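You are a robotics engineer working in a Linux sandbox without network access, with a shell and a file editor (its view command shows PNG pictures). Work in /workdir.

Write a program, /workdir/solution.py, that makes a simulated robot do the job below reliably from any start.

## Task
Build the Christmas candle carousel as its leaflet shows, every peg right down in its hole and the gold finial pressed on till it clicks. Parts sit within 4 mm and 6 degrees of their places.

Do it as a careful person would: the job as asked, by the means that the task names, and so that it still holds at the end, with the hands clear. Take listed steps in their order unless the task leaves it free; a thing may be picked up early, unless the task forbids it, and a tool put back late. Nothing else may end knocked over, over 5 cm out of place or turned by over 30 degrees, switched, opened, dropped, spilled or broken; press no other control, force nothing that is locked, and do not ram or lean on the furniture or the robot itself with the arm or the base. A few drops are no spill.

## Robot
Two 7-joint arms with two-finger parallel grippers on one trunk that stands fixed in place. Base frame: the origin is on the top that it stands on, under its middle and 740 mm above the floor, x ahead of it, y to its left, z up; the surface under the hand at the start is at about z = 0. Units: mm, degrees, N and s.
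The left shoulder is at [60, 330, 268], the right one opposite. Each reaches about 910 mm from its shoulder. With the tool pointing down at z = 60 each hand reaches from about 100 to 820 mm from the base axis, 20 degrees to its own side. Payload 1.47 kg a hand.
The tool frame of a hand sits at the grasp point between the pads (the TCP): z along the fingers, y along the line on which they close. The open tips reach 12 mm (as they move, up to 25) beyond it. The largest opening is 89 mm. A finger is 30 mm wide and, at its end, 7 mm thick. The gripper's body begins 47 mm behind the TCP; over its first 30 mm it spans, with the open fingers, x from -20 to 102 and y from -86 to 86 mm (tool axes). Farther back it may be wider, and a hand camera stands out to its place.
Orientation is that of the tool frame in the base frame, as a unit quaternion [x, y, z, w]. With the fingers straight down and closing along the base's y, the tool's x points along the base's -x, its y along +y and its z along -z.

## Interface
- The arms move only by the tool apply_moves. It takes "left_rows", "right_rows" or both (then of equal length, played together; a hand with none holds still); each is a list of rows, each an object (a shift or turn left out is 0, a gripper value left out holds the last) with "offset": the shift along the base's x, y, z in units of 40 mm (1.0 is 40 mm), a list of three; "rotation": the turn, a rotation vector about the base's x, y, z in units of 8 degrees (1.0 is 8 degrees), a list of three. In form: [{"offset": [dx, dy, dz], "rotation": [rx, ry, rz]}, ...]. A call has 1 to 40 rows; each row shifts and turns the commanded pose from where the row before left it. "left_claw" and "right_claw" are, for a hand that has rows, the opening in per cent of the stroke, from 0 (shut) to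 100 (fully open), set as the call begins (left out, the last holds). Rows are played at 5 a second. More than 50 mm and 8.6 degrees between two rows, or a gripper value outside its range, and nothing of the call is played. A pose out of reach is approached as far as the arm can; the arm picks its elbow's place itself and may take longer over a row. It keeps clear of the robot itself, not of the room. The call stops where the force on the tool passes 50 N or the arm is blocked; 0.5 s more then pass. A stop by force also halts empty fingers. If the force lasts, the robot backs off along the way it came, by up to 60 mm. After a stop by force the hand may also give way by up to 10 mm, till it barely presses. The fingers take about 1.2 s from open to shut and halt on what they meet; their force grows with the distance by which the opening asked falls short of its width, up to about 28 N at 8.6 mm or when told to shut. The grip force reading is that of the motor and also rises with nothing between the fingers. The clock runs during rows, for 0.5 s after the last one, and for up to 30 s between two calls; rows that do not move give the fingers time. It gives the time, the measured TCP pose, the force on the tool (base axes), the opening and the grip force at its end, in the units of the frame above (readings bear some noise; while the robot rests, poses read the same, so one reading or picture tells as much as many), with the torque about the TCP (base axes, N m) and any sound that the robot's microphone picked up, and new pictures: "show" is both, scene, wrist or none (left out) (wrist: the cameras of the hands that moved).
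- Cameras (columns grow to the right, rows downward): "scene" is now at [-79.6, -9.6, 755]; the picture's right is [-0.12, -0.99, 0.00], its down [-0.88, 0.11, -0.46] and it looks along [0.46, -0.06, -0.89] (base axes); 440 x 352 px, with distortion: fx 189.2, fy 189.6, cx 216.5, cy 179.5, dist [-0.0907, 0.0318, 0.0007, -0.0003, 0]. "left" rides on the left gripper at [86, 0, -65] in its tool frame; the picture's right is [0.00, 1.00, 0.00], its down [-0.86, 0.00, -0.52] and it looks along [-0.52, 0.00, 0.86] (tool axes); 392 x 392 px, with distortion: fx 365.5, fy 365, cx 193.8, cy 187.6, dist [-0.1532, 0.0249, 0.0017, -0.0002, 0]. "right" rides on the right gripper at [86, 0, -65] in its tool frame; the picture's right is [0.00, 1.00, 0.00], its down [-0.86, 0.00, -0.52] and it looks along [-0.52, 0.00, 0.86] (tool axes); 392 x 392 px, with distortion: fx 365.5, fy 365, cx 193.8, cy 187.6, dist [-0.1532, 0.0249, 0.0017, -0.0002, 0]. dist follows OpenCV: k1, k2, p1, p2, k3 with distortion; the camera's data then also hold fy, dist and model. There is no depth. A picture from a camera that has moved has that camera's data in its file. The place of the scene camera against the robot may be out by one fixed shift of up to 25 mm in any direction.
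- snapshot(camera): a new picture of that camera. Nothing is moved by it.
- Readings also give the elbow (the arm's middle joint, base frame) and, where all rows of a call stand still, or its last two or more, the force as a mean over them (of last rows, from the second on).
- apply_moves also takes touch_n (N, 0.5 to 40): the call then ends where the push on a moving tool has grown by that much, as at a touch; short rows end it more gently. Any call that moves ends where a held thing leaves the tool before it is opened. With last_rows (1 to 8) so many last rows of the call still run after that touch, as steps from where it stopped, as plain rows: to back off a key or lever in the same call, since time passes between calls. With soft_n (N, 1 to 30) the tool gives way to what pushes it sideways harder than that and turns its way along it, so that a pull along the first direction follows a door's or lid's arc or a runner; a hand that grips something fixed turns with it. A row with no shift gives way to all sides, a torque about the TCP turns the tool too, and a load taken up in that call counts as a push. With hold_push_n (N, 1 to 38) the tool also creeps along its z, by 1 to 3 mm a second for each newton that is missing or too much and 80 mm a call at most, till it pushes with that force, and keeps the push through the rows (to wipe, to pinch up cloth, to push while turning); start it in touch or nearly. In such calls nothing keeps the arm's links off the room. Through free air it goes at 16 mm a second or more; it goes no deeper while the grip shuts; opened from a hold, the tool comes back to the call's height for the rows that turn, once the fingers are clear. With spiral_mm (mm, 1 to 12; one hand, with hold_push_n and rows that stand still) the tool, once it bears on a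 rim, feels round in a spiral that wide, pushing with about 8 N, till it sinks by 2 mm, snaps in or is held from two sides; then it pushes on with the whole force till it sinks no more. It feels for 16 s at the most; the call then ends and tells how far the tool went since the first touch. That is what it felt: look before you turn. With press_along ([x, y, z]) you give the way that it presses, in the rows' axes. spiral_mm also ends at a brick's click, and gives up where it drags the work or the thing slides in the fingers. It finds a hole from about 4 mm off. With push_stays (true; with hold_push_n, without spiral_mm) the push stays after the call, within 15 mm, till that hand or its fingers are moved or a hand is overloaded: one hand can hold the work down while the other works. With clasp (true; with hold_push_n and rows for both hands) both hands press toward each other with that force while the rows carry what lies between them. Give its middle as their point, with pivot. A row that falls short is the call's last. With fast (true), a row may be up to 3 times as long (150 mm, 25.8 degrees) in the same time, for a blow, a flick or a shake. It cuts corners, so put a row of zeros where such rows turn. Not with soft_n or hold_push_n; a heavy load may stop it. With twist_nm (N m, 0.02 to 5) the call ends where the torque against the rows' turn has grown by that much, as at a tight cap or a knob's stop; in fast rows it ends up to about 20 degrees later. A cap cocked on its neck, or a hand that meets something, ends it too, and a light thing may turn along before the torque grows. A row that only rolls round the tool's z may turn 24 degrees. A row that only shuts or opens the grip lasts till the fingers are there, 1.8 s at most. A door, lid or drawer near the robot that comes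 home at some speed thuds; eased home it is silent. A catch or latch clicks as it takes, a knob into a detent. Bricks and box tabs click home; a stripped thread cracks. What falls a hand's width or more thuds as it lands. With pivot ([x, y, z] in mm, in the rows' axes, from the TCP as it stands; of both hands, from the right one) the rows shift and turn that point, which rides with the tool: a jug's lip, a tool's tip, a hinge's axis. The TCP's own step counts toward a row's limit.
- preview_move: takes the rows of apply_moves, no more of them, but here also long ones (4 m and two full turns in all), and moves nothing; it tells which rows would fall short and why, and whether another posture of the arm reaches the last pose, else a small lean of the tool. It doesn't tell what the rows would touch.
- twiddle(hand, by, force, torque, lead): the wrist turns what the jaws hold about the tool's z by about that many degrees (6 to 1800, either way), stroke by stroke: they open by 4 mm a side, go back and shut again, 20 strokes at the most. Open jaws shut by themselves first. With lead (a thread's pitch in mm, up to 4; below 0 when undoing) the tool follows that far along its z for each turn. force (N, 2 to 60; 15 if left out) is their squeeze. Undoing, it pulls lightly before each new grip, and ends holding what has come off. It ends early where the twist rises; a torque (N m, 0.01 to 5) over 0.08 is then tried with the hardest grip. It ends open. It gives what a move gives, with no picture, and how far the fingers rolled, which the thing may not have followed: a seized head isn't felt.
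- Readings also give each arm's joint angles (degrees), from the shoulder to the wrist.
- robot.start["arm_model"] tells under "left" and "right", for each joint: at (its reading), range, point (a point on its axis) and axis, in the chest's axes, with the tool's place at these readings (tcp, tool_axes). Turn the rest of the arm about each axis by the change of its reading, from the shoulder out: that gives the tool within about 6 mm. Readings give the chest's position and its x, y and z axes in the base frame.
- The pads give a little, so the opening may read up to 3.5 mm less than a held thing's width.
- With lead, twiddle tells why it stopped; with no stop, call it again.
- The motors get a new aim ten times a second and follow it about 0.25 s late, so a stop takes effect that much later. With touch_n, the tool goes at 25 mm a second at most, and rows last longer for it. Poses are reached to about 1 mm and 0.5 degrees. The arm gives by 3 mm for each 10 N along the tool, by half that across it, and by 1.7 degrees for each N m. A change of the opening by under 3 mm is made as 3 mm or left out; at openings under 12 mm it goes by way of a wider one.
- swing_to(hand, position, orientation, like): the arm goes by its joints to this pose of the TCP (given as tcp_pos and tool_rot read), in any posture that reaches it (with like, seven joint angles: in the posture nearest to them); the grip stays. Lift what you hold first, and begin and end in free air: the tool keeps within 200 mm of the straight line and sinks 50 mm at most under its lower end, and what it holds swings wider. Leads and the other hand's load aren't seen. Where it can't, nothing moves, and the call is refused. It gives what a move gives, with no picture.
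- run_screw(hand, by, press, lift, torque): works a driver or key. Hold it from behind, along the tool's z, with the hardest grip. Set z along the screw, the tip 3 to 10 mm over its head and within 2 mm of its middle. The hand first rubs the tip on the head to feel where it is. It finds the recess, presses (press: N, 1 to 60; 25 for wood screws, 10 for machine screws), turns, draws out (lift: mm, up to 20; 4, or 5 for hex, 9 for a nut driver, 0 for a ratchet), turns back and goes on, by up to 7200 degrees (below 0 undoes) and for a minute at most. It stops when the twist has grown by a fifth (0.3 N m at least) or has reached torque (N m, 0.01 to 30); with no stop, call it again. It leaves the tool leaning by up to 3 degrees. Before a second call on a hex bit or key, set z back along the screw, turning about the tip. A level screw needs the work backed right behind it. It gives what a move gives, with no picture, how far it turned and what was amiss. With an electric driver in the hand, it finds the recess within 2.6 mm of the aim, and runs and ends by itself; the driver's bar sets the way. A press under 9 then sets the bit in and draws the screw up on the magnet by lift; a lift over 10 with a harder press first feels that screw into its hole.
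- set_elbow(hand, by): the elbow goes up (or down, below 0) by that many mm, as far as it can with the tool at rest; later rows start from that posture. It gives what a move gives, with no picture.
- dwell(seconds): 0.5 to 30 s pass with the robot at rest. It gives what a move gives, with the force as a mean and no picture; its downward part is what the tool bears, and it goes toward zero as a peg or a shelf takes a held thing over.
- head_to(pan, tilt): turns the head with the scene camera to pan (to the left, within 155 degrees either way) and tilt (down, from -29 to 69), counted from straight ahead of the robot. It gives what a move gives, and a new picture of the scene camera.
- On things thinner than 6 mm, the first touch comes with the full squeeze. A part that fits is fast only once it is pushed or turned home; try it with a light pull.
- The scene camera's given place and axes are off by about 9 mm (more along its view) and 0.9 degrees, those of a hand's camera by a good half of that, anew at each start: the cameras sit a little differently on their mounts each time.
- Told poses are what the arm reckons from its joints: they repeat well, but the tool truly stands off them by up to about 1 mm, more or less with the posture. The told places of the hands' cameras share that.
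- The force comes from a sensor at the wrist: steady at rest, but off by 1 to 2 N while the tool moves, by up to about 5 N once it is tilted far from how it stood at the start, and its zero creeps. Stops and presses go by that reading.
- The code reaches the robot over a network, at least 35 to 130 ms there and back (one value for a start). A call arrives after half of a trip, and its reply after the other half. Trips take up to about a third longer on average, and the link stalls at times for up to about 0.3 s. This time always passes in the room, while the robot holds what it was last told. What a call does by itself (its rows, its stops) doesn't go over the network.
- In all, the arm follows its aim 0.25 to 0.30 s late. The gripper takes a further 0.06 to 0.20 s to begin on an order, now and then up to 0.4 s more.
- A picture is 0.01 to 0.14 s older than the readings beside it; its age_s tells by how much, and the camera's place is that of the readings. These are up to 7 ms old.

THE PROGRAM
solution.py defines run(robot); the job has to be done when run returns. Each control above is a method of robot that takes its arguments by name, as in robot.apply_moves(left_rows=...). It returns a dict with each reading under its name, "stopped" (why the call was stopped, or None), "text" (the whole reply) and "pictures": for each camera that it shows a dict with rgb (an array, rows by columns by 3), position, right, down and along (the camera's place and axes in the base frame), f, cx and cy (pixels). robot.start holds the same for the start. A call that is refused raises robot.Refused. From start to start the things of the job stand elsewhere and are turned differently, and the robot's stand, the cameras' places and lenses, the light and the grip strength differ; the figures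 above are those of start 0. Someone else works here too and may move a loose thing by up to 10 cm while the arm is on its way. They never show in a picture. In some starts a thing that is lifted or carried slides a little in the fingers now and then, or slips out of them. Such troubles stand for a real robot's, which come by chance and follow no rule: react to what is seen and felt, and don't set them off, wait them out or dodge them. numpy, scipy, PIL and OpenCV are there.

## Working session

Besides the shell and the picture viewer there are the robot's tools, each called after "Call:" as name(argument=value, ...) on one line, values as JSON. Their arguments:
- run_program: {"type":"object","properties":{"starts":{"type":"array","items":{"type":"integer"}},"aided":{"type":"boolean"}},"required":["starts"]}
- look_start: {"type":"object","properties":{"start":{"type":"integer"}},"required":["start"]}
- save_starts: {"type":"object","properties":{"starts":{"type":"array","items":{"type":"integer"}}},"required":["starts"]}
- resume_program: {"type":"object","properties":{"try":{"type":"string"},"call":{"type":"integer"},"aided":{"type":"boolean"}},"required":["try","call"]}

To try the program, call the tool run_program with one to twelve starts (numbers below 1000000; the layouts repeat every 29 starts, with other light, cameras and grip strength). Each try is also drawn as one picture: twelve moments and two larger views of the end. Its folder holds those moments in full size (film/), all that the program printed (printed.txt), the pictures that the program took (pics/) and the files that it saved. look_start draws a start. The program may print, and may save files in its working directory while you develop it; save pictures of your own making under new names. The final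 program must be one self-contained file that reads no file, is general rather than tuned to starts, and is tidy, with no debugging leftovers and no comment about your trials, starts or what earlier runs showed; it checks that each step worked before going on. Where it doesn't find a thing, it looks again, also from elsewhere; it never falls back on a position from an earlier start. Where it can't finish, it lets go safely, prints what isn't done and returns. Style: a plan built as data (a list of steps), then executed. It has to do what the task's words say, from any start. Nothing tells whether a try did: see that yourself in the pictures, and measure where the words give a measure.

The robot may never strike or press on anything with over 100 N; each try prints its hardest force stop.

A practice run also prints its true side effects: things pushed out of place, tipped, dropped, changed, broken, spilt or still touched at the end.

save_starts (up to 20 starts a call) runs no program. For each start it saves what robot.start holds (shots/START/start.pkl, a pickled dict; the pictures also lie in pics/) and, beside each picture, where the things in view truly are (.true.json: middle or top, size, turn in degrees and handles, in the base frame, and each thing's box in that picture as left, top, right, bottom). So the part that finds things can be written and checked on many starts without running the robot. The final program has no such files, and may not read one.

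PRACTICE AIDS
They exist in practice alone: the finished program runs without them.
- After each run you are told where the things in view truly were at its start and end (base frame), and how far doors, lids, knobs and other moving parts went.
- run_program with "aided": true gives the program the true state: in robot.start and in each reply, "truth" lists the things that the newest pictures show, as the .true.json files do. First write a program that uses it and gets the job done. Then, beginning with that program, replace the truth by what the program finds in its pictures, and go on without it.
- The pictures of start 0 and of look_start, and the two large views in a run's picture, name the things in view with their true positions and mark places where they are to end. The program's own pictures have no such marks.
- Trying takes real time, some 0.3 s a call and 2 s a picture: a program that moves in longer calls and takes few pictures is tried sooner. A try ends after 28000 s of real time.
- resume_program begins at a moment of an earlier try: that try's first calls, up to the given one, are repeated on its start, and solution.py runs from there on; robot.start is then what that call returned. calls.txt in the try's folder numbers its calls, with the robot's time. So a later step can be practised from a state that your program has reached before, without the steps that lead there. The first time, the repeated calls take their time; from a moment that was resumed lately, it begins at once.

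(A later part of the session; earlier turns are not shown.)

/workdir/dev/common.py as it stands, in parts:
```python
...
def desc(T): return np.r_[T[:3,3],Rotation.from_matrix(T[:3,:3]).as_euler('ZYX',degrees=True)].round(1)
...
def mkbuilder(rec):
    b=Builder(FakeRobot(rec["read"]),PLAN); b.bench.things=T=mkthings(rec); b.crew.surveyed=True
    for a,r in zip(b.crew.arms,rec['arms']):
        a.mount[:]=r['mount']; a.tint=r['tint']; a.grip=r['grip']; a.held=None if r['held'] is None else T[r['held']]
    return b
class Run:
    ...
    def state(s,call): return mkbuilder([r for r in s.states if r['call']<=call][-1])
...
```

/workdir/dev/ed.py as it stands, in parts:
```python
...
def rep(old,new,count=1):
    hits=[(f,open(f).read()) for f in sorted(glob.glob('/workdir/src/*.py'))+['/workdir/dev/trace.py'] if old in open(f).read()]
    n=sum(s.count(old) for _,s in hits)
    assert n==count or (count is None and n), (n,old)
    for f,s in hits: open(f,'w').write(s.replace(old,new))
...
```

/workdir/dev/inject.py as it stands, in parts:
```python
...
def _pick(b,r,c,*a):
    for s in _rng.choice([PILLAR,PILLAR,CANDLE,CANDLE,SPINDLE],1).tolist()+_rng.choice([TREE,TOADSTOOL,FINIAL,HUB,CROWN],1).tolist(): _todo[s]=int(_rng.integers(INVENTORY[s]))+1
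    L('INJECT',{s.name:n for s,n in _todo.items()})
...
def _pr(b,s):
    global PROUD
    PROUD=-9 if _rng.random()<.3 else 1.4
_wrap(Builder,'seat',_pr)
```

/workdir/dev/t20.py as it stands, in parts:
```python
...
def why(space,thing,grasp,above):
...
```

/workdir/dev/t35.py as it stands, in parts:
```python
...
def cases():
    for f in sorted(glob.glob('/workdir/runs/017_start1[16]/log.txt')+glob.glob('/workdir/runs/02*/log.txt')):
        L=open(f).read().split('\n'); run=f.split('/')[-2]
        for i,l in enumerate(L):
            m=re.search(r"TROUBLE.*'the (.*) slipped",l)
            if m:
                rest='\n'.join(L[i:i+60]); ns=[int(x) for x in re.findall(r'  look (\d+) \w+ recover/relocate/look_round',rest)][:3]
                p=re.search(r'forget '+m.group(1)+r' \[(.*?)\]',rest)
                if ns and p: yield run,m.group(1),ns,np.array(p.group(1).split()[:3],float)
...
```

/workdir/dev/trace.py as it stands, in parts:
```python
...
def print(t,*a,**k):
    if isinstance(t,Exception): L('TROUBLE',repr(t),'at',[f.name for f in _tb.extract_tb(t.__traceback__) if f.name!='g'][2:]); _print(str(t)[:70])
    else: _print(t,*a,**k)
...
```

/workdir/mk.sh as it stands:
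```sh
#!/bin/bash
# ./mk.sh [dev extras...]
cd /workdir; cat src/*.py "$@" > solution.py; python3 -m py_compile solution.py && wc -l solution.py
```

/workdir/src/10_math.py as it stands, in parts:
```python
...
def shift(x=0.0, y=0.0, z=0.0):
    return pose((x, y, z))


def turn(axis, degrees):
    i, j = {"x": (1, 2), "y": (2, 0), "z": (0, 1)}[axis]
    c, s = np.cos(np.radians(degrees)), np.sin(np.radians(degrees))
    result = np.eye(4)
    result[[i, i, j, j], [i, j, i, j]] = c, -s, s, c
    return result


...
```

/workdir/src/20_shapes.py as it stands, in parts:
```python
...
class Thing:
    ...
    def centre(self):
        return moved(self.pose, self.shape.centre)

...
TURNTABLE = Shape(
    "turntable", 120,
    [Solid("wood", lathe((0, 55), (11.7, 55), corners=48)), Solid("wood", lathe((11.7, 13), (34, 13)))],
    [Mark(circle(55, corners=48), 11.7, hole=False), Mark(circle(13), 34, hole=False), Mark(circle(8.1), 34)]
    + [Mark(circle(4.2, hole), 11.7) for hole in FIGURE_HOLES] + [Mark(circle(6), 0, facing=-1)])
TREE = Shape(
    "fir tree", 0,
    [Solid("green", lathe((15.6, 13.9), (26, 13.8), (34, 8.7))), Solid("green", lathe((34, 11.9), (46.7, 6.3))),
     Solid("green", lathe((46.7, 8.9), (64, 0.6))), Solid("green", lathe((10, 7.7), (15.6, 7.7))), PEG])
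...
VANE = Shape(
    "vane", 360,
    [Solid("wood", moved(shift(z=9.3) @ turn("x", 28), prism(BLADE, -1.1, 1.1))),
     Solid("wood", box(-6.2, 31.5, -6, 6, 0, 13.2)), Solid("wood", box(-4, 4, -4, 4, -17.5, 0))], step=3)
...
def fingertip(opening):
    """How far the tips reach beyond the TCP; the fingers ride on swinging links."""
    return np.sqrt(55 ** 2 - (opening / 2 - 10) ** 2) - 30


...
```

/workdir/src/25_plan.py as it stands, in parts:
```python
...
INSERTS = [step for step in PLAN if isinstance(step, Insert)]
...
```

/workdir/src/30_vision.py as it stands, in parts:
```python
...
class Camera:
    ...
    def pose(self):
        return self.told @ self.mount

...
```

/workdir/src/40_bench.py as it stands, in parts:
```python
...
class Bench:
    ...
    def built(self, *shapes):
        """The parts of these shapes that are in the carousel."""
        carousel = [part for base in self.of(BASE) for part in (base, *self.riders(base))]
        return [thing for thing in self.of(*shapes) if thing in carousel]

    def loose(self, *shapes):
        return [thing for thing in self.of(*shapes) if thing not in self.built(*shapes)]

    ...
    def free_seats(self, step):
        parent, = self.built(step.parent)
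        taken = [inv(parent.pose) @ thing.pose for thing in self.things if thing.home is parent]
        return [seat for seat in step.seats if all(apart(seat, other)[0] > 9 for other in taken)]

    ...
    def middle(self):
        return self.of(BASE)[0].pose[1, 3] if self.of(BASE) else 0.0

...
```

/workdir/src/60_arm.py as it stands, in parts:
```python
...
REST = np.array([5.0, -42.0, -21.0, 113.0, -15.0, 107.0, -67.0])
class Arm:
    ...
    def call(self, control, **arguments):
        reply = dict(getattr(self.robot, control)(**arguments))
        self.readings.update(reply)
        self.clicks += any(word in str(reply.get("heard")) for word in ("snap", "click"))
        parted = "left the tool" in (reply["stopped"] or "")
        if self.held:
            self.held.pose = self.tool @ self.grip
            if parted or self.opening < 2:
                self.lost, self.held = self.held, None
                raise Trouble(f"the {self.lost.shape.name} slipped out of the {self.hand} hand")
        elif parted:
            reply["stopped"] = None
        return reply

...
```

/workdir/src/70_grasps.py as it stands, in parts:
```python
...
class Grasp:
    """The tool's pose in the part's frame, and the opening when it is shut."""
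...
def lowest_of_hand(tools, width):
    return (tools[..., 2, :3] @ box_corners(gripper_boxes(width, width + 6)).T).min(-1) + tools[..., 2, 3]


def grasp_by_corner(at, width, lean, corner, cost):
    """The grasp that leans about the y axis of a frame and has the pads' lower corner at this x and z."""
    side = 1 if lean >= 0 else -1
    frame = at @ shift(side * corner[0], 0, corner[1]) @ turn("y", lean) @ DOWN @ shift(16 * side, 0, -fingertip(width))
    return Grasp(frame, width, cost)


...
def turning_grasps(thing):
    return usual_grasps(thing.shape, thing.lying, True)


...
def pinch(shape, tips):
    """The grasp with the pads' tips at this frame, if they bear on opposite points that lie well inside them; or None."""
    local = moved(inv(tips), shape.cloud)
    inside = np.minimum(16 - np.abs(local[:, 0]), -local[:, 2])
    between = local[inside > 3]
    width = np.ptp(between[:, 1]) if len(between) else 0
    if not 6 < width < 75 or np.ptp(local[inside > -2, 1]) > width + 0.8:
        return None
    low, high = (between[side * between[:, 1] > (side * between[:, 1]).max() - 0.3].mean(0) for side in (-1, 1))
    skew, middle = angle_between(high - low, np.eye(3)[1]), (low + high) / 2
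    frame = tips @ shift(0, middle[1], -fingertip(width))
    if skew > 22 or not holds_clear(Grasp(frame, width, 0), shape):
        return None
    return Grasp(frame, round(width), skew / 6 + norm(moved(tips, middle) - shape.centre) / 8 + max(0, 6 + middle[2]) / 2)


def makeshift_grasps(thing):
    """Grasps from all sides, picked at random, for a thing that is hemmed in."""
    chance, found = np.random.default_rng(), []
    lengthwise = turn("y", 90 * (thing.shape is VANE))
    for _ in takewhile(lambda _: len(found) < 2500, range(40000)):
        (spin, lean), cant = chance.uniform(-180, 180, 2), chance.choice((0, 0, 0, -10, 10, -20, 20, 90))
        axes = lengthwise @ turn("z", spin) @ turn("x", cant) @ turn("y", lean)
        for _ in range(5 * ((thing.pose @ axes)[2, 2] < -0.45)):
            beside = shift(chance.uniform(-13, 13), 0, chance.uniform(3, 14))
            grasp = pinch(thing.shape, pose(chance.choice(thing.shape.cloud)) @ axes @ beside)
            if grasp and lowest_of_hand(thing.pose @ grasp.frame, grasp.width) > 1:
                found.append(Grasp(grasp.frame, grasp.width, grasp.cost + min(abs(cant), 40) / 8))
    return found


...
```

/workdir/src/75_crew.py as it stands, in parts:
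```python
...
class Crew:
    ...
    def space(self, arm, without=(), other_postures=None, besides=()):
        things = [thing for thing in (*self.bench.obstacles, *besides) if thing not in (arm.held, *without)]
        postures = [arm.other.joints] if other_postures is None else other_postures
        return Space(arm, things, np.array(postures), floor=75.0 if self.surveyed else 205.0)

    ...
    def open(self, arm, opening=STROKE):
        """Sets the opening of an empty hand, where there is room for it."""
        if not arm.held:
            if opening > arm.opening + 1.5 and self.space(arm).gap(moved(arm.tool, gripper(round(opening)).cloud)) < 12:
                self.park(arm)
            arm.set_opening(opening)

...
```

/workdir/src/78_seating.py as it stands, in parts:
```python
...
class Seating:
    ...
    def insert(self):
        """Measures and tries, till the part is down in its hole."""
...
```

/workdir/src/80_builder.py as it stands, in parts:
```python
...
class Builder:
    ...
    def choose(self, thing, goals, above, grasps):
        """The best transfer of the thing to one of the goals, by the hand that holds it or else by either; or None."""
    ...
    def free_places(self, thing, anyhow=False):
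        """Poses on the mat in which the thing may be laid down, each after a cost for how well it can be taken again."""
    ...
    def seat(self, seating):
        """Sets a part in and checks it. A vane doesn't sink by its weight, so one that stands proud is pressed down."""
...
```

```bash
cd /workdir && cat > dev/t38.py <<'EOF'
from common import *
from t20 import why
for name,shape in (('022_start35',TREE),('021_start14',TREE),('021_start15',TREE)):
    b=mkbuilder(Run(name).states[0]); t=min(b.bench.loose(shape),key=lambda t:t.centre[0]); print(name,desc(t.pose),len(TREE.cloud))
    if t.lying: continue
    t.pose=shift(*t.pose[:2,3])
    S=[b.crew.space(a,[t],[REST]) for a in b.crew.arms]
    for lean in range(0,46,8):
      for across in (28,22,16,10,5):
        row=[]
        for s,flip in product(S,(0,180)):
            g=grasp_by_corner(np.eye(4),28,lean,(across,20-across*np.tan(np.radians(lean))),0)
            row.append(''.join(why(s,t,Grasp(turn('z',k)@g.frame@turn('z',flip),g.width,0),45) for k in range(-100,121,10)))
        if '#' in ''.join(row): print(f'{lean:3}{across:3}',*row)
EOF
cd dev; timeout 570 python3 t38.py; sed -n 1,75p ../src/20_shapes.py
```

```text
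022_start35 [ 157.4 -282.    -0.7   -4.7   -0.    -0.1] 417
  8 28 ffffffbbbbbbbbbbbbbbbff ffffffbbbbbg#bbppgbbbff ffffffbbbbbbbbbbbbbbbff ffffffbbbbbggbbpppbbbff
  8 22 fffffffbbbbbbbbbbbbffff fffffffbbbbb#pppgbbffff fffffffbbbbbbbbbbbbffff fffffffbbbbbgggppbbffff
 16 28 ffffffbbbbbbbbbbbbbbbff ffffffbbbbbbbbbb#ppbbff ffffffbbbbbbbbbbbbbbbff ffffffbbbbbbbbbbpp#bbff
 16  5 ffffffffffffbbbffffffff ffffffffffffl#lffffffff ffffffffffffbbbffffffff fffffffffffflglffffffff
 24 28 aaaaafffbbbbbffffbbpbbf aaaaafffbbbbbffff##pbbf ffffffffbbbbbffffbbpbbf ffffffffbbbbbffffpppbbf
 24 22 faaaffbbbbbbbbbbbbbbbff faaaffbbbbbbbbbb##pbbff ffffffbbbbbbbbbbbbbbbff ffffffbbbbbbbbbbpppbbff
 24 16 fffffffbbbbbbbbbbbbffff fffffffbbbbbbbbb##pffff fffffffbbbbbbbbbbbbffff fffffffbbbbbbbbbpppffff
 32 28 aaaaaaaffffffffff###bbf aaaaaaaffffffffffb##bbf fffffffffffffffff#ppbbf fffffffffffffffffb#pbbf
 32 22 aaaaaaabbbbbbbbbbb##bff aaaaaaabbbbbbbbb####bff ffffffbbbbbbbbbbbb#pbff ffffffbbbbbbbbbb###pbff
 32 16 aaaaaaabbbbbbbbbbbp#fff aaaaaaabbbbbbbbb####fff ffffffbbbbbbbbbbbbppfff ffffffbbbbbbbbbb##ppfff
 32 10 aaaaaafffbbbbbbbbbfffff aaaaaafffbbbbbbb#lfffff fffffffffbbbbbbbbbfffff fffffffffbbbbbbb#lfffff
 40 22 aaaaaaaaffbffffff####bf aaaaaaaaffbffffffb###bf ffffffffffbffffff###pbf ffffffffffbffffffb###bf
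 40 16 aaaaaaaabbbbbbbb####bff aaaaaaaabbbbbbbbbb##bff ffffffbbbbbbbbbb####bff ffffffbbbbbbbbbbbb##bff
 40 10 aaaaaaaabbbbbbbb###ffff aaaaaaaabbbbbbbbbb#ffff ffffffffbbbbbbbb###ffff ffffffffbbbbbbbbbb#ffff
021_start14 [ 177.9 -337.9   -0.2    0.4    0.5    0. ] 417
  8 16 ffffffffffbbfffffffffff ffffffffff##fffffffffff ffffffffffbbfffffffffff ffffffffffggfffffffffff
  8 10 ffffffffbbbbbffffffffff ffffffffp###bffffffffff ffffffffbbbbbffffffffff ffffffffggggbffffffffff
  8  5 fffffffbbbbbbfbffffffff fffffffbpp##bfbffffffff fffffffbbbbbbfbffffffff fffffffbggggbfbffffffff
 16  5 aaaaaabbbbbbbbbffffffff aaaaaalkppb#gbbffffffff ffffffbbbbbbbbbffffffff fffffflpggbggbbffffffff
 32  5 aaaaaaaaaabbbbbffffffff aaaaaaaaaabbbbbffffffff ffffffpbbbbbbbbffffffff ffffff##bbbbbbbffffffff
 40  5 aaaaaaaaaabbbbbffffffff aaaaaaaaaabbbbbffffffff ffffff##bbbbbbbffffffff ffffff##bbbbbbbffffffff
021_start15 [ 149.8 -297.6   -0.6   -0.6    0.1   -0. ] 417
 16 28 fffffffffbbbbbbbbffffff fffffffffl#####plffffff fffffffffbbbbbbbbffffff ffffffffflgpppgplffffff
 16 22 ffffffffffbbbbbbfffffff ffffffffffl###llfffffff ffffffffffbbbbbbfffffff fffffffffflgggllfffffff
 24 28 aaaaaaffbbbbbbbbbbfffff aaaaaaffbbb#####llfffff ffffffffbbbbbbbbbbfffff ffffffffbbbpppppllfffff
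 24 22 aaaaaafffbbbbbbbbffffff aaaaaafffrb####llffffff fffffffffbbbbbbbbffffff fffffffffrbppppllffffff
 32 22 aaaaaaaabbbbbbbbbbfffff aaaaaaaabbbr###lllfffff ffffffffbbbbbbbbbbfffff ffffffffbbbr###lllfffff
 32 16 aaaaaaaafffbbbbffffffff aaaaaaaafffl#llffffffff fffffffffffbbbbffffffff fffffffffffl#llffffffff
 40 22 aaaaaaaaabbr##bbblbffff aaaaaaaaabbbbbbbbllffff fffffffbbbbrppbbblbffff fffffffbbbbbbbbbbllffff
 40 16 aaaaaaaaafbr##bbfffffff aaaaaaaaafbbbbbbfffffff ffffffffffbrppbbfffffff ffffffffffbbbbbbfffffff


# ---------------------------------------------------------------- shapes

def circle(radius, centre=(0, 0), corners=24):
    angles = np.arange(corners) * 2 * np.pi / corners
    return centre + radius * np.c_[np.cos(angles), np.sin(angles)]


def oblong(x0, x1, y0, y1):
    return np.array([(x0, y0), (x1, y0), (x1, y1), (x0, y1)], float)


def rounded(centres, radius):
    points = np.vstack([circle(radius, centre) for centre in centres])
    return points[ConvexHull(points).vertices]


def prism(flat, *levels):
    return np.vstack([np.c_[flat, np.full(len(flat), float(z))] for z in levels])


def box(x0, x1, y0, y1, z0, z1):
    return prism(oblong(x0, x1, y0, y1), z0, z1)


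def lathe(*profile, corners=24):
    """A convex body of revolution from (height, radius) pairs."""
    return np.vstack([prism(circle(radius, corners=corners), z) for z, radius in profile])


class Solid:
    """A convex piece of a thing."""

    def __init__(self, colour, points):
        hull = ConvexHull(points)
        self.colour = colour
        self.points = points[hull.vertices]
        self.triangles = points[hull.simplices]
        self.planes = np.unique(hull.equations.round(4), axis=0)
        self.bounds = np.array([points.min(0), points.max(0)])
        self.centre = self.bounds.mean(0)
        self.radius = norm(points - self.centre, axis=1).max()

    def surface(self, step):
        """Points all over the surface, about a step apart."""
        found = [self.points]
        for a, b, c in self.triangles:
            u, v = (np.linspace(0, 1, int(2 * norm(end - a) / step) + 2) for end in (b, c))
            u, v = (grid.reshape(-1, 1) for grid in np.meshgrid(u, v))
            found.append(a + u * (b - a) + np.minimum(v, 1 - u) * (c - a))
        found = np.vstack(found)
        found = found[np.argsort(-norm((found - self.centre) / np.ptp(self.bounds, axis=0), axis=1))]
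        return found[np.unique(np.round(found / step), axis=0, return_index=True)[1]]

    def depth_of(self, points):
        """How far the points lie outside; below zero inside."""
        return (points @ self.planes[:, :3].T + self.planes[:, 3]).max(1)

    def crossed(self, eye, points):
        """Which of the sight lines from the eye to the points pass through the piece."""
        start = self.planes[:, :3] @ eye + self.planes[:, 3] + 0.25
        rate = (points - eye) @ self.planes[:, :3].T + 1e-9
        at = -start / rate
        return np.where(rate < 0, at, 0).max(1) < np.where(rate > 0, at, 1).min(1)


@dataclass(eq=False)
class Mark:
    """A flat closed line on a face: the rim of a hole, or else of the face."""
    flat: np.ndarray
    level: float
    hole: bool = True
    facing: int = 1
```

```bash
cd /workdir && sed -n 75,277p src/20_shapes.py
```

```text
class Shape:
    """A kind of thing, upright with its foot at the origin. It repeats every period degrees (0: round)."""

    def __init__(self, name, period, solids, marks=(), step=4.0):
        self.name, self.period, self.solids, self.marks, self.step = name, period, solids, marks, step
        self.colour = solids[0].colour
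        self.points = np.vstack([solid.points for solid in solids])
        self.splits = np.cumsum([len(solid.points) for solid in solids])[:-1]
        self.centre = (self.points.min(0) + self.points.max(0)) / 2
        self.radius = norm(self.points - self.centre, axis=1).max()

    @cached_property
    def cloud(self):
        return np.vstack([solid.surface(self.step) for solid in self.solids])

    def standing(self, attitude):
        """The attitude, raised till the shape just touches the plane z = 0."""
        return shift(z=-moved(attitude, self.points)[:, 2].min()) @ attitude

    def resting(self, attitude, weight=None):
        """The pose on the plane z = 0 on the face that lies under the weight in this attitude."""
        planes = ConvexHull(self.points).equations
        weight = self.centre if weight is None else np.array(weight)
        down = planes[np.argmax(planes[:, :3] @ attitude[2, :3] / (planes[:, :3] @ weight + planes[:, 3])), :3]
        settle = Rotation.align_vectors([-UP], [attitude[:3, :3] @ down])[0]
        return self.standing(pose(axes=settle.as_matrix()) @ attitude)


@dataclass(eq=False)
class Thing:
    shape: Shape
    pose: np.ndarray
    home: object = None
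    merit: float = 0.0

    @property
    def centre(self):
        return moved(self.pose, self.shape.centre)

    @property
    def cloud(self):
        return moved(self.pose, self.shape.cloud)

    @property
    def lying(self):
        return self.pose[2, 2] < 0.8

    @property
    def deck(self):
        """The height of the top of its main body."""
        return self.pose[2, 3] + self.shape.solids[0].bounds[1, 2]


PILLAR_HOLES = [polar(78, 90 + 120 * k) for k in range(3)]
CANDLE_CUPS = [polar(86, 30 + 120 * k) for k in range(3)]
FIGURE_HOLES = [polar(37.1, 30 + 120 * k) for k in range(3)]
VANE_HOLES = [turn("z", 60 * k) @ shift(21, 0, 24) for k in range(6)]
RACK_HOLES = [(-23, 54 * k - 135) for k in range(6)]
SQUARE = oblong(-4.5, 4.5, -4.5, 4.5)
HEXAGON = rounded([polar(98.6, 30 + 60 * k) for k in range(6)], 12.4)
TRIANGLE = rounded(PILLAR_HOLES, 14.7)
BLADE = np.vstack([[(31.5, 7.2), (31.5, -7.2)], rounded([(92, -15.4), (92, 15.4)], 8)])
PEG = Solid("wood", lathe((0, 3), (2, 3.7), (10, 3.7)))


def block(name, top, height, holes):
    marks = [Mark(top, height, hole=False)] + [Mark(hole, height) for hole in holes]
    return Shape(name, 360, [Solid("pine", prism(top, 0, height))], marks, step=6)


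BASE = Shape(
    "base", 120,
    [Solid("walnut", prism(HEXAGON, 0, 26)),
     Solid("gold", lathe((26, 16), (30, 16))), Solid("gold", lathe((30, 4.5), (38.5, 4.5), (41, 2.5)))],
    [Mark(HEXAGON, 26, hole=False)] + [Mark(circle(5.7, hole), 26) for hole in PILLAR_HOLES]
    + [Mark(circle(7.9, cup), 26.6) for cup in CANDLE_CUPS]
    + [Mark(circle(16.5, cup, 36), 26.6, hole=False) for cup in CANDLE_CUPS], step=6)
TURNTABLE = Shape(
    "turntable", 120,
    [Solid("wood", lathe((0, 55), (11.7, 55), corners=48)), Solid("wood", lathe((11.7, 13), (34, 13)))],
    [Mark(circle(55, corners=48), 11.7, hole=False), Mark(circle(13), 34, hole=False), Mark(circle(8.1), 34)]
    + [Mark(circle(4.2, hole), 11.7) for hole in FIGURE_HOLES] + [Mark(circle(6), 0, facing=-1)])
TREE = Shape(
    "fir tree", 0,
    [Solid("green", lathe((15.6, 13.9), (26, 13.8), (34, 8.7))), Solid("green", lathe((34, 11.9), (46.7, 6.3))),
     Solid("green", lathe((46.7, 8.9), (64, 0.6))), Solid("green", lathe((10, 7.7), (15.6, 7.7))), PEG])
TOADSTOOL = Shape(
    "toadstool", 0,
    [Solid("red", lathe((29.7, 14.7), (37, 14.7), (42, 13), (46, 10.5), (48.8, 5.6), (50, 1))),
     Solid("white", lathe((10, 8.9), (29.7, 6.9))), PEG])
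PILLAR = Shape(
    "pillar", 0,
    [Solid("red", lathe((32, 7.7), (108, 7.7))),
     Solid("red", lathe((12.8, 8.7), (26.6, 8.7), (30, 6.5))), Solid("red", lathe((30, 6.5), (32, 8.8), (38, 7.5))),
     Solid("red", lathe((111, 6.5), (115.4, 8.7), (128.5, 8.7))), Solid("red", lathe((103, 7.5), (108.7, 8.8), (111, 6.5))),
     Solid("red", lathe((0, 2.1), (4.6, 4.5), (12.8, 4.5))), Solid("red", lathe((128.5, 4.8), (138, 4.8), (143, 1.9)))])
CANDLE = Shape("candle", 0, [Solid("white", lathe((0, 5), (2.5, 7), (72, 7), (80, 1.9)))])
CROWN = Shape(
    "crown", 120,
    [Solid("walnut", prism(TRIANGLE, 0, 9.8)), Solid("walnut", lathe((9.8, 14.8), (26, 14.8)))],
    [Mark(TRIANGLE, 9.8, hole=False), Mark(circle(14.8), 26, hole=False), Mark(circle(8.7), 26)]
    + [Mark(circle(5.8, hole), 9.8) for hole in PILLAR_HOLES]
    + [Mark(circle(6.5, hole), 0, facing=-1) for hole in PILLAR_HOLES + [(0, 0)]], step=5)
SPINDLE = Shape(
    "spindle", 0,
    [Solid("wood", lathe((0, 3), (4.4, 5.9), (144.3, 5.9))), Solid("wood", lathe((144.3, 3.9), (175, 3.9), (178, 2.2)))])
HUB = Shape(
    "hub", 60, [Solid("red", lathe((0, 28.9), (24, 28.9), corners=36))],
    [Mark(circle(28.9, corners=36), 24, hole=False), Mark(circle(4.6), 24), Mark(circle(5.5), 0, facing=-1)]
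    + [Mark(moved(hole, prism(SQUARE, 0))[:, :2], 24) for hole in VANE_HOLES])
FINIAL = Shape(
    "finial", 0,
    [Solid("gold", lathe((16, 4.1), (19, 8.4), (22.5, 10.1), (26, 10.4), (30, 9.2), (33.5, 6.5), (37.5, 2.1))),
     Solid("gold", lathe((0, 8.2), (11, 8.2), (16, 4.1))), Solid("gold", lathe((37.5, 2.1), (46.6, 0.7)))], step=3)
VANE = Shape(
    "vane", 360,
    [Solid("wood", moved(shift(z=9.3) @ turn("x", 28), prism(BLADE, -1.1, 1.1))),
     Solid("wood", box(-6.2, 31.5, -6, 6, 0, 13.2)), Solid("wood", box(-4, 4, -4, 4, -17.5, 0))], step=3)
STAND = block("stand", rounded(oblong(-151.4, 146, -46, 46), 4), 20, [circle(5, (x, -26)) for x in (-125, -75, -25)])
RACK = block("vane rack", rounded(oblong(-32, 32, -151, 151), 4), 25.6, [SQUARE + hole for hole in RACK_HOLES])
LEAFLET = Shape(
    "leaflet", 360,
    [Solid("paper", np.array([(x, y, z) for x, z in ((0, 0), (106, 290), (212, 0)) for y in (-210.0, 210.0)]))], step=10)
POST = Shape(
    "post", 360,
    [Solid("black", lathe((0, 50), (85, 50))), Solid("black", box(-130, 72, -32, 32, 80, 100)),
     Solid("black", np.vstack([prism(circle(26, (-10, 0)), 95), prism(circle(26, (-160, 0)), 720)])),
     Solid("black", box(-200, -50, -70, 70, 700, 860))], step=12)
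# An arm's foot, with the berth that the robot's own control gives it.
COLUMN = Shape(
    "column", 360,
    [Solid("white", lathe((29.5, 61), (33, 67.5), (39, 69.5), (88, 69.5), corners=48) + (15, 0, 0)),
     Solid("white", lathe((88, 66), (150, 66)) + (7, 0, 0)), Solid("white", lathe((150, 62), (240, 62))),
     Solid("white", lathe((0, 65), (29.5, 55)))], step=7)
BEYOND = Shape("what lies beyond the mat", 360, [Solid("black", box(0, 150, -900, 900, 0, 300))], step=25)


@lru_cache(maxsize=None)
def envelope(radius):
    return Shape("room for the carousel", 0, [Solid("black", lathe((0, radius), (240, radius)))], step=12)


STORED = {PILLAR: (STAND, [shift(x, 26, 7.2) for x in (-105, -35, 35)]),
          CANDLE: (STAND, [shift(x, -26, 6) for x in (25, 75, 125)]),
          SPINDLE: (STAND, [shift(105, 26, 6)]),
          VANE: (RACK, [shift(*hole, 26) for hole in RACK_HOLES])}


# ---------------------------------------------------------------- the gripper, in its tool frame

STROKE = 89.0
DOWN = turn("y", 180)
CAMERA = shift(86.5, 0, -64.5) @ turn("y", -31.1) @ turn("z", 90)


def fingertip(opening):
    """How far the tips reach beyond the TCP; the fingers ride on swinging links."""
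    return np.sqrt(55 ** 2 - (opening / 2 - 10) ** 2) - 30


def finger_boxes(opening):
    """Pad and backing of both fingers, each as its lowest and highest corner."""
    half, tip = opening / 2, fingertip(opening)
    one = np.array([[(-16, half, tip - 40), (16, half + 6.5, tip)],
                    [(-10, half + 6.5, tip - 54), (10, half + 14, tip - 8)]])
    return np.vstack([one, np.sort(one * (1, -1, 1), axis=1)])


def gripper_boxes(narrow, wide):
    """The room that the gripper takes while its opening goes from narrow to wide."""
    ends = np.array([finger_boxes(narrow), finger_boxes(wide)])
    half, tip = wide / 2, fingertip(narrow)
    links = np.array([[(-15, narrow / 2 + 3, -80), (15, half + 22, tip - 40)],
                      [(-12, half + 22, -80), (12, half + 34, tip - 50)],
                      [(-8, half + 34, -90), (8, 56 + 0.36 * wide, tip - 58)]])
    body = np.array([[(-29, -53, -85), (29, 53, -47)], [(-38, -52, -155), (38, 52, -85)],
                     [(77, -16, -99), (110, 16, -64)], [(38, -8, -126), (84, 8, -86)]])
    return np.vstack([np.stack([ends[:, :, 0].min(0), ends[:, :, 1].max(0)], axis=1),
                      links, np.sort(links * (1, -1, 1), axis=1), body])


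@lru_cache(maxsize=None)
def fingers(opening):
    return Shape("fingers", 360, [Solid("black", box(*corners.T.ravel())) for corners in finger_boxes(opening)], step=3)


@lru_cache(maxsize=None)
def gripper(opening):
    solids = [Solid("black", box(*corners.T.ravel())) for corners in gripper_boxes(opening, opening)]
    return Shape("gripper", 360, solids, step=12)


def box_corners(boxes):
    return np.array([corner for low, high in boxes for corner in product(*zip(low, high))])


def box_distance(boxes, points):
    """Distance of each point from each box, as boxes by points; below zero inside."""
    beyond = np.abs(points - boxes.mean(1)[:, None]) - (boxes[:, 1] - boxes[:, 0])[:, None] / 2
    outside = np.maximum(beyond, 0)
    return np.sqrt(np.einsum("bpi,bpi->bp", outside, outside)) + np.minimum(beyond.max(2), 0)
```

```bash
cd /workdir && cat dev/ed.py && cat > tmp/p14.py <<'EOF'
import sys; sys.path.insert(0,'/workdir/dev')
from ed import *
s=open('/workdir/src/70_grasps.py').read()
a=s.index('def makeshift_grasps(thing):'); b=s.index('@dataclass(eq=False)\nclass Transfer')
s=s[:a]+'''def random_tips(thing, chance):
    """Endless frames for the pads' tips, each with a cost: variations on the usual grasps, and others from all sides."""
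    lengthwise, usual = turn("y", 90 * (thing.shape is VANE)), turning_grasps(thing)
    while True:
        like, (spin, lean, aside, deeper) = usual[chance.integers(len(usual))], chance.uniform(-1, 1, 4)
        tips = turn("z", 8 * spin * (thing.shape is not VANE)) @ like.frame @ shift(z=fingertip(like.width))
        yield tips @ turn("y", 10 * lean) @ shift(12 * aside, 0, 5 * deeper - 3), 0
        (spin, lean), cant = chance.uniform(-180, 180, 2), chance.choice((0, 0, 0, -10, 10, -20, 20, 90))
        axes = lengthwise @ turn("z", spin) @ turn("x", cant) @ turn("y", lean)
        for point in chance.choice(thing.shape.cloud, 5):
            yield pose(point) @ axes @ shift(chance.uniform(-13, 13), 0, chance.uniform(3, 14)), 1 + min(abs(cant), 40) / 8


def makeshift_grasps(thing):
    """Grasps picked at random, for a thing that is hemmed in."""
    found = []
    for tips, cost in takewhile(lambda _: len(found) < 4000, islice(random_tips(thing, np.random.default_rng()), 250000)):
        grasp = pinch(thing.shape, tips) if (thing.pose @ tips)[2, 2] < -0.45 else None
        if grasp and lowest_of_hand(thing.pose @ grasp.frame, grasp.width) > 1:
            found.append(Grasp(grasp.frame, grasp.width, grasp.cost + cost))
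    return found


'''+s[b:]
s=s.replace("max(0, 6 + middle[2]) / 2)","max(0, 6 + middle[2]))")
open('/workdir/src/70_grasps.py','w').write(s)
EOF
python3 tmp/p14.py; sed -n 1,30p src/10_math.py
```

```text
import glob
def rep(old,new,count=1):
    hits=[(f,open(f).read()) for f in sorted(glob.glob('/workdir/src/*.py'))+['/workdir/dev/trace.py'] if old in open(f).read()]
    n=sum(s.count(old) for _,s in hits)
    assert n==count or (count is None and n), (n,old)
    for f,s in hits: open(f,'w').write(s.replace(old,new))
def between(a,b,new):
    hits=[f for f in sorted(glob.glob('/workdir/src/*.py')) if a in open(f).read()]; assert len(hits)==1,(hits,a)
    s=open(hits[0]).read(); assert s.count(a)==1,a; i=s.index(a); j=s.index(b,i+1) if b else len(s); open(hits[0],'w').write(s[:i]+new+s[j:])
"""Builds the candle carousel in the order of its leaflet.

Poses are 4x4 matrices in the base frame; lengths are in mm and angles in degrees.
"""
from collections import Counter
from contextlib import suppress
from dataclasses import dataclass
from functools import cached_property, lru_cache
from itertools import product, takewhile

import cv2
import numpy as np
from scipy.optimize import least_squares
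from scipy.spatial import ConvexHull, cKDTree
from scipy.spatial.transform import Rotation

HANDS = ("left", "right")
SIDE = {"left": 1.0, "right": -1.0}
UP = np.array([0.0, 0.0, 1.0])
inv = np.linalg.inv
norm = np.linalg.norm


# ---------------------------------------------------------------- poses

def pose(position=(0, 0, 0), axes=None):
    result = np.eye(4)
    result[:3, 3] = position
    if axes is not None:
        result[:3, :3] = axes
```

```bash
cd /workdir && sed -i 's/from itertools import product, takewhile/from itertools import islice, product, takewhile/' src/10_math.py && cat > dev/t39.py <<'EOF'
from common import *
cases=[('022_start35',124),('021_start14',106),('021_start15',78),('022_start42',139),('022_start48',164),('022_start35',193),('021_start14',60)]
for name,call in cases[int(sys.argv[1])::2]:
    b=Run(name).state(call); t=min(b.bench.loose(TREE),key=lambda t:t.centre[0])
    step=[s for s in INSERTS if s.shape is TREE][0]
    if not b.bench.built(TURNTABLE): continue
    parent,=b.bench.built(TURNTABLE)
    seats=[(0,parent.pose@seat@turn('z',spin)) for seat in b.bench.free_seats(step) for spin in range(0,360,15)]
    t0=time.process_time(); G=makeshift_grasps(t); print(name,call,desc(t.pose),len(G),round(time.process_time()-t0),flush=True)
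    for goals,above in ((seats,45),(b.free_places(t,True),55)):
        t0=time.process_time(); r=b.choose(t,goals,above,lambda _:G)
        print('   ',round(time.process_time()-t0),r and (r.arm.hand,round(r.cost,1),round(r.grasp.cost,1),r.grasp.width,desc(r.grasp.frame)),flush=True)
EOF
cd dev; (OMP_NUM_THREADS=1 timeout 560 python3 t39.py 0 > ../tmp/o0.txt 2>&1 &  OMP_NUM_THREADS=1 timeout 560 python3 t39.py 1 > ../tmp/o1.txt 2>&1; wait); cat ../tmp/o0.txt ../tmp/o1.txt
```

```text
022_start35 124 [ 157.4 -282.    -0.7   -4.7   -0.    -0.1] 4000 6
    33 ('left', np.float64(7.0), np.float64(1.4), 28, array([ 12.3,   6.7,  39.8,  28.8,   7.2, 180. ]))
    24 ('left', np.float64(7.3), np.float64(1.4), 28, array([ 12.3,   6.7,  39.8,  28.8,   7.2, 180. ]))
021_start15 78 [ 149.8 -297.6   -0.6   -0.6    0.1   -0. ] 4000 6
    22 ('left', np.float64(7.9), np.float64(2.5), 28, array([ 12.9,   5.8,  39.2,  24.2,  10.3, 180. ]))
    22 ('left', np.float64(6.9), np.float64(3.5), 27, array([ 11.5,   4.7,  41.6,  22.2,  14.2, 180. ]))
022_start48 164 [ 144.6 -411.9   19.7  -35.5   73.9  151.4] 1075 23
    1 None
    5 ('right', np.float64(18.4), np.float64(5.0), 28, array([-16.5,   5.4,   2.8, 162. , -43.6,   0. ]))
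021_start14 106 [ 177.9 -337.9   -0.2    0.4    0.5    0. ] 4000 6
    11 ('left', np.float64(4.8), np.float64(0.3), 24, array([ -4. ,  -0.4,  52.7,   5.4,   7.6, 180. ]))
    18 ('left', np.float64(6.7), np.float64(0.3), 24, array([ -4. ,  -0.4,  52.7,   5.4,   7.6, 180. ]))
022_start42 139 [ 190.7 -360.3   19.7  -19.5   76.   169.5] 1068 23
    1 None
    6 ('left', np.float64(19.1), np.float64(3.3), 28, array([-21.9,  -2.9,  19.7,   7.6,  61.9,  -0. ]))
022_start35 193 [ 148.5 -308.9   19.4   90.    74.8  154.9] 1089 23
    1 None
    10 None
```

```bash
cd /workdir && grep -H "slipped out" runs/01[4-9]_*/log.txt runs/02*/log.txt | grep -v _drop | sed -E "s/runs\///; s/\/log.txt//; s/TROUBLE Trouble\('the //; s/ slipped out of the//; s/hand'\) at//; s/'//g; s/advance, //; s/<genexpr>.*//" | cut -c1-140
sed -i 's/\[PILLAR,PILLAR,CANDLE,CANDLE,SPINDLE\]/[PILLAR,PILLAR,CANDLE,CANDLE,SPINDLE,VANE]/; s/\[TREE,TOADSTOOL,FINIAL,HUB,CROWN\]/[TREE,TOADSTOOL,FINIAL,HUB,CROWN,TURNTABLE,VANE]/; s/<\.3 else/<.1 else/' dev/inject.py; ./mk.sh dev/trace.py dev/inject.py; cp -r src src_bak3
```

```text
014_start0:[496 930s] TROUBLE Lost(the crown right  [carry_out, insert, go, travel, glide, 
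014_start0:[517 972s] TROUBLE Lost(the crown right  [carry_out, insert, go, travel, glide, 
014_start0:[598 1135s] TROUBLE Lost(the hub right  [carry_out, take, glide, 
014_start2:[389 720s] TROUBLE Lost(the crown right  [carry_out, insert, go, travel, glide, 
014_start2:[412 767s] TROUBLE Lost(the crown right  [carry_out, insert, go, travel, glide, 
016_start8:[502 951s] finial right  [add_part, seat, approach, go, travel, swing, call]
017_start11:[598 1178s] vane left  [add_part, take, glide, 
017_start16:[189 400s] vane right  [clear, take, glide, 
017_start16:[461 924s] crown right  [add_part, seat, approach, go, travel, glide, 
020_start3:[687 1347s] vane left  [add_part, fit_in, take, glide, 
020_start7:[936 1956s] vane right  [add_part, relay, lay_down, go, travel, glide, 
021_start15:[118 302s] fir tree right  [add_part, relay, take, glide, 
021_start33:[357 717s] crown right  [add_part, fit_in, approach, go, travel, glide, 
021_start38:[643 1179s] vane left  [add_part, fit_in, approach, go, travel, swing, call]
021_start40:[896 1897s] pillar right  [add_part, relay, take, glide, 
021_start7:[52 144s] turntable left  [add_part, fit_in, take, glide, 
021_start8:[475 894s] hub left  [add_part, fit_in, approach, go, travel, swing, call]
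022_start30:[51 124s] turntable left  [add_part, fit_in, take, glide, 
022_start35:[138 338s] fir tree left  [add_part, fit_in, take, glide, 
022_start40:[53 132s] turntable left  [add_part, fit_in, approach, go, travel, swing, call]
022_start45:[189 389s] vane right  [clear, relay, take, glide, 
2966 solution.py
```

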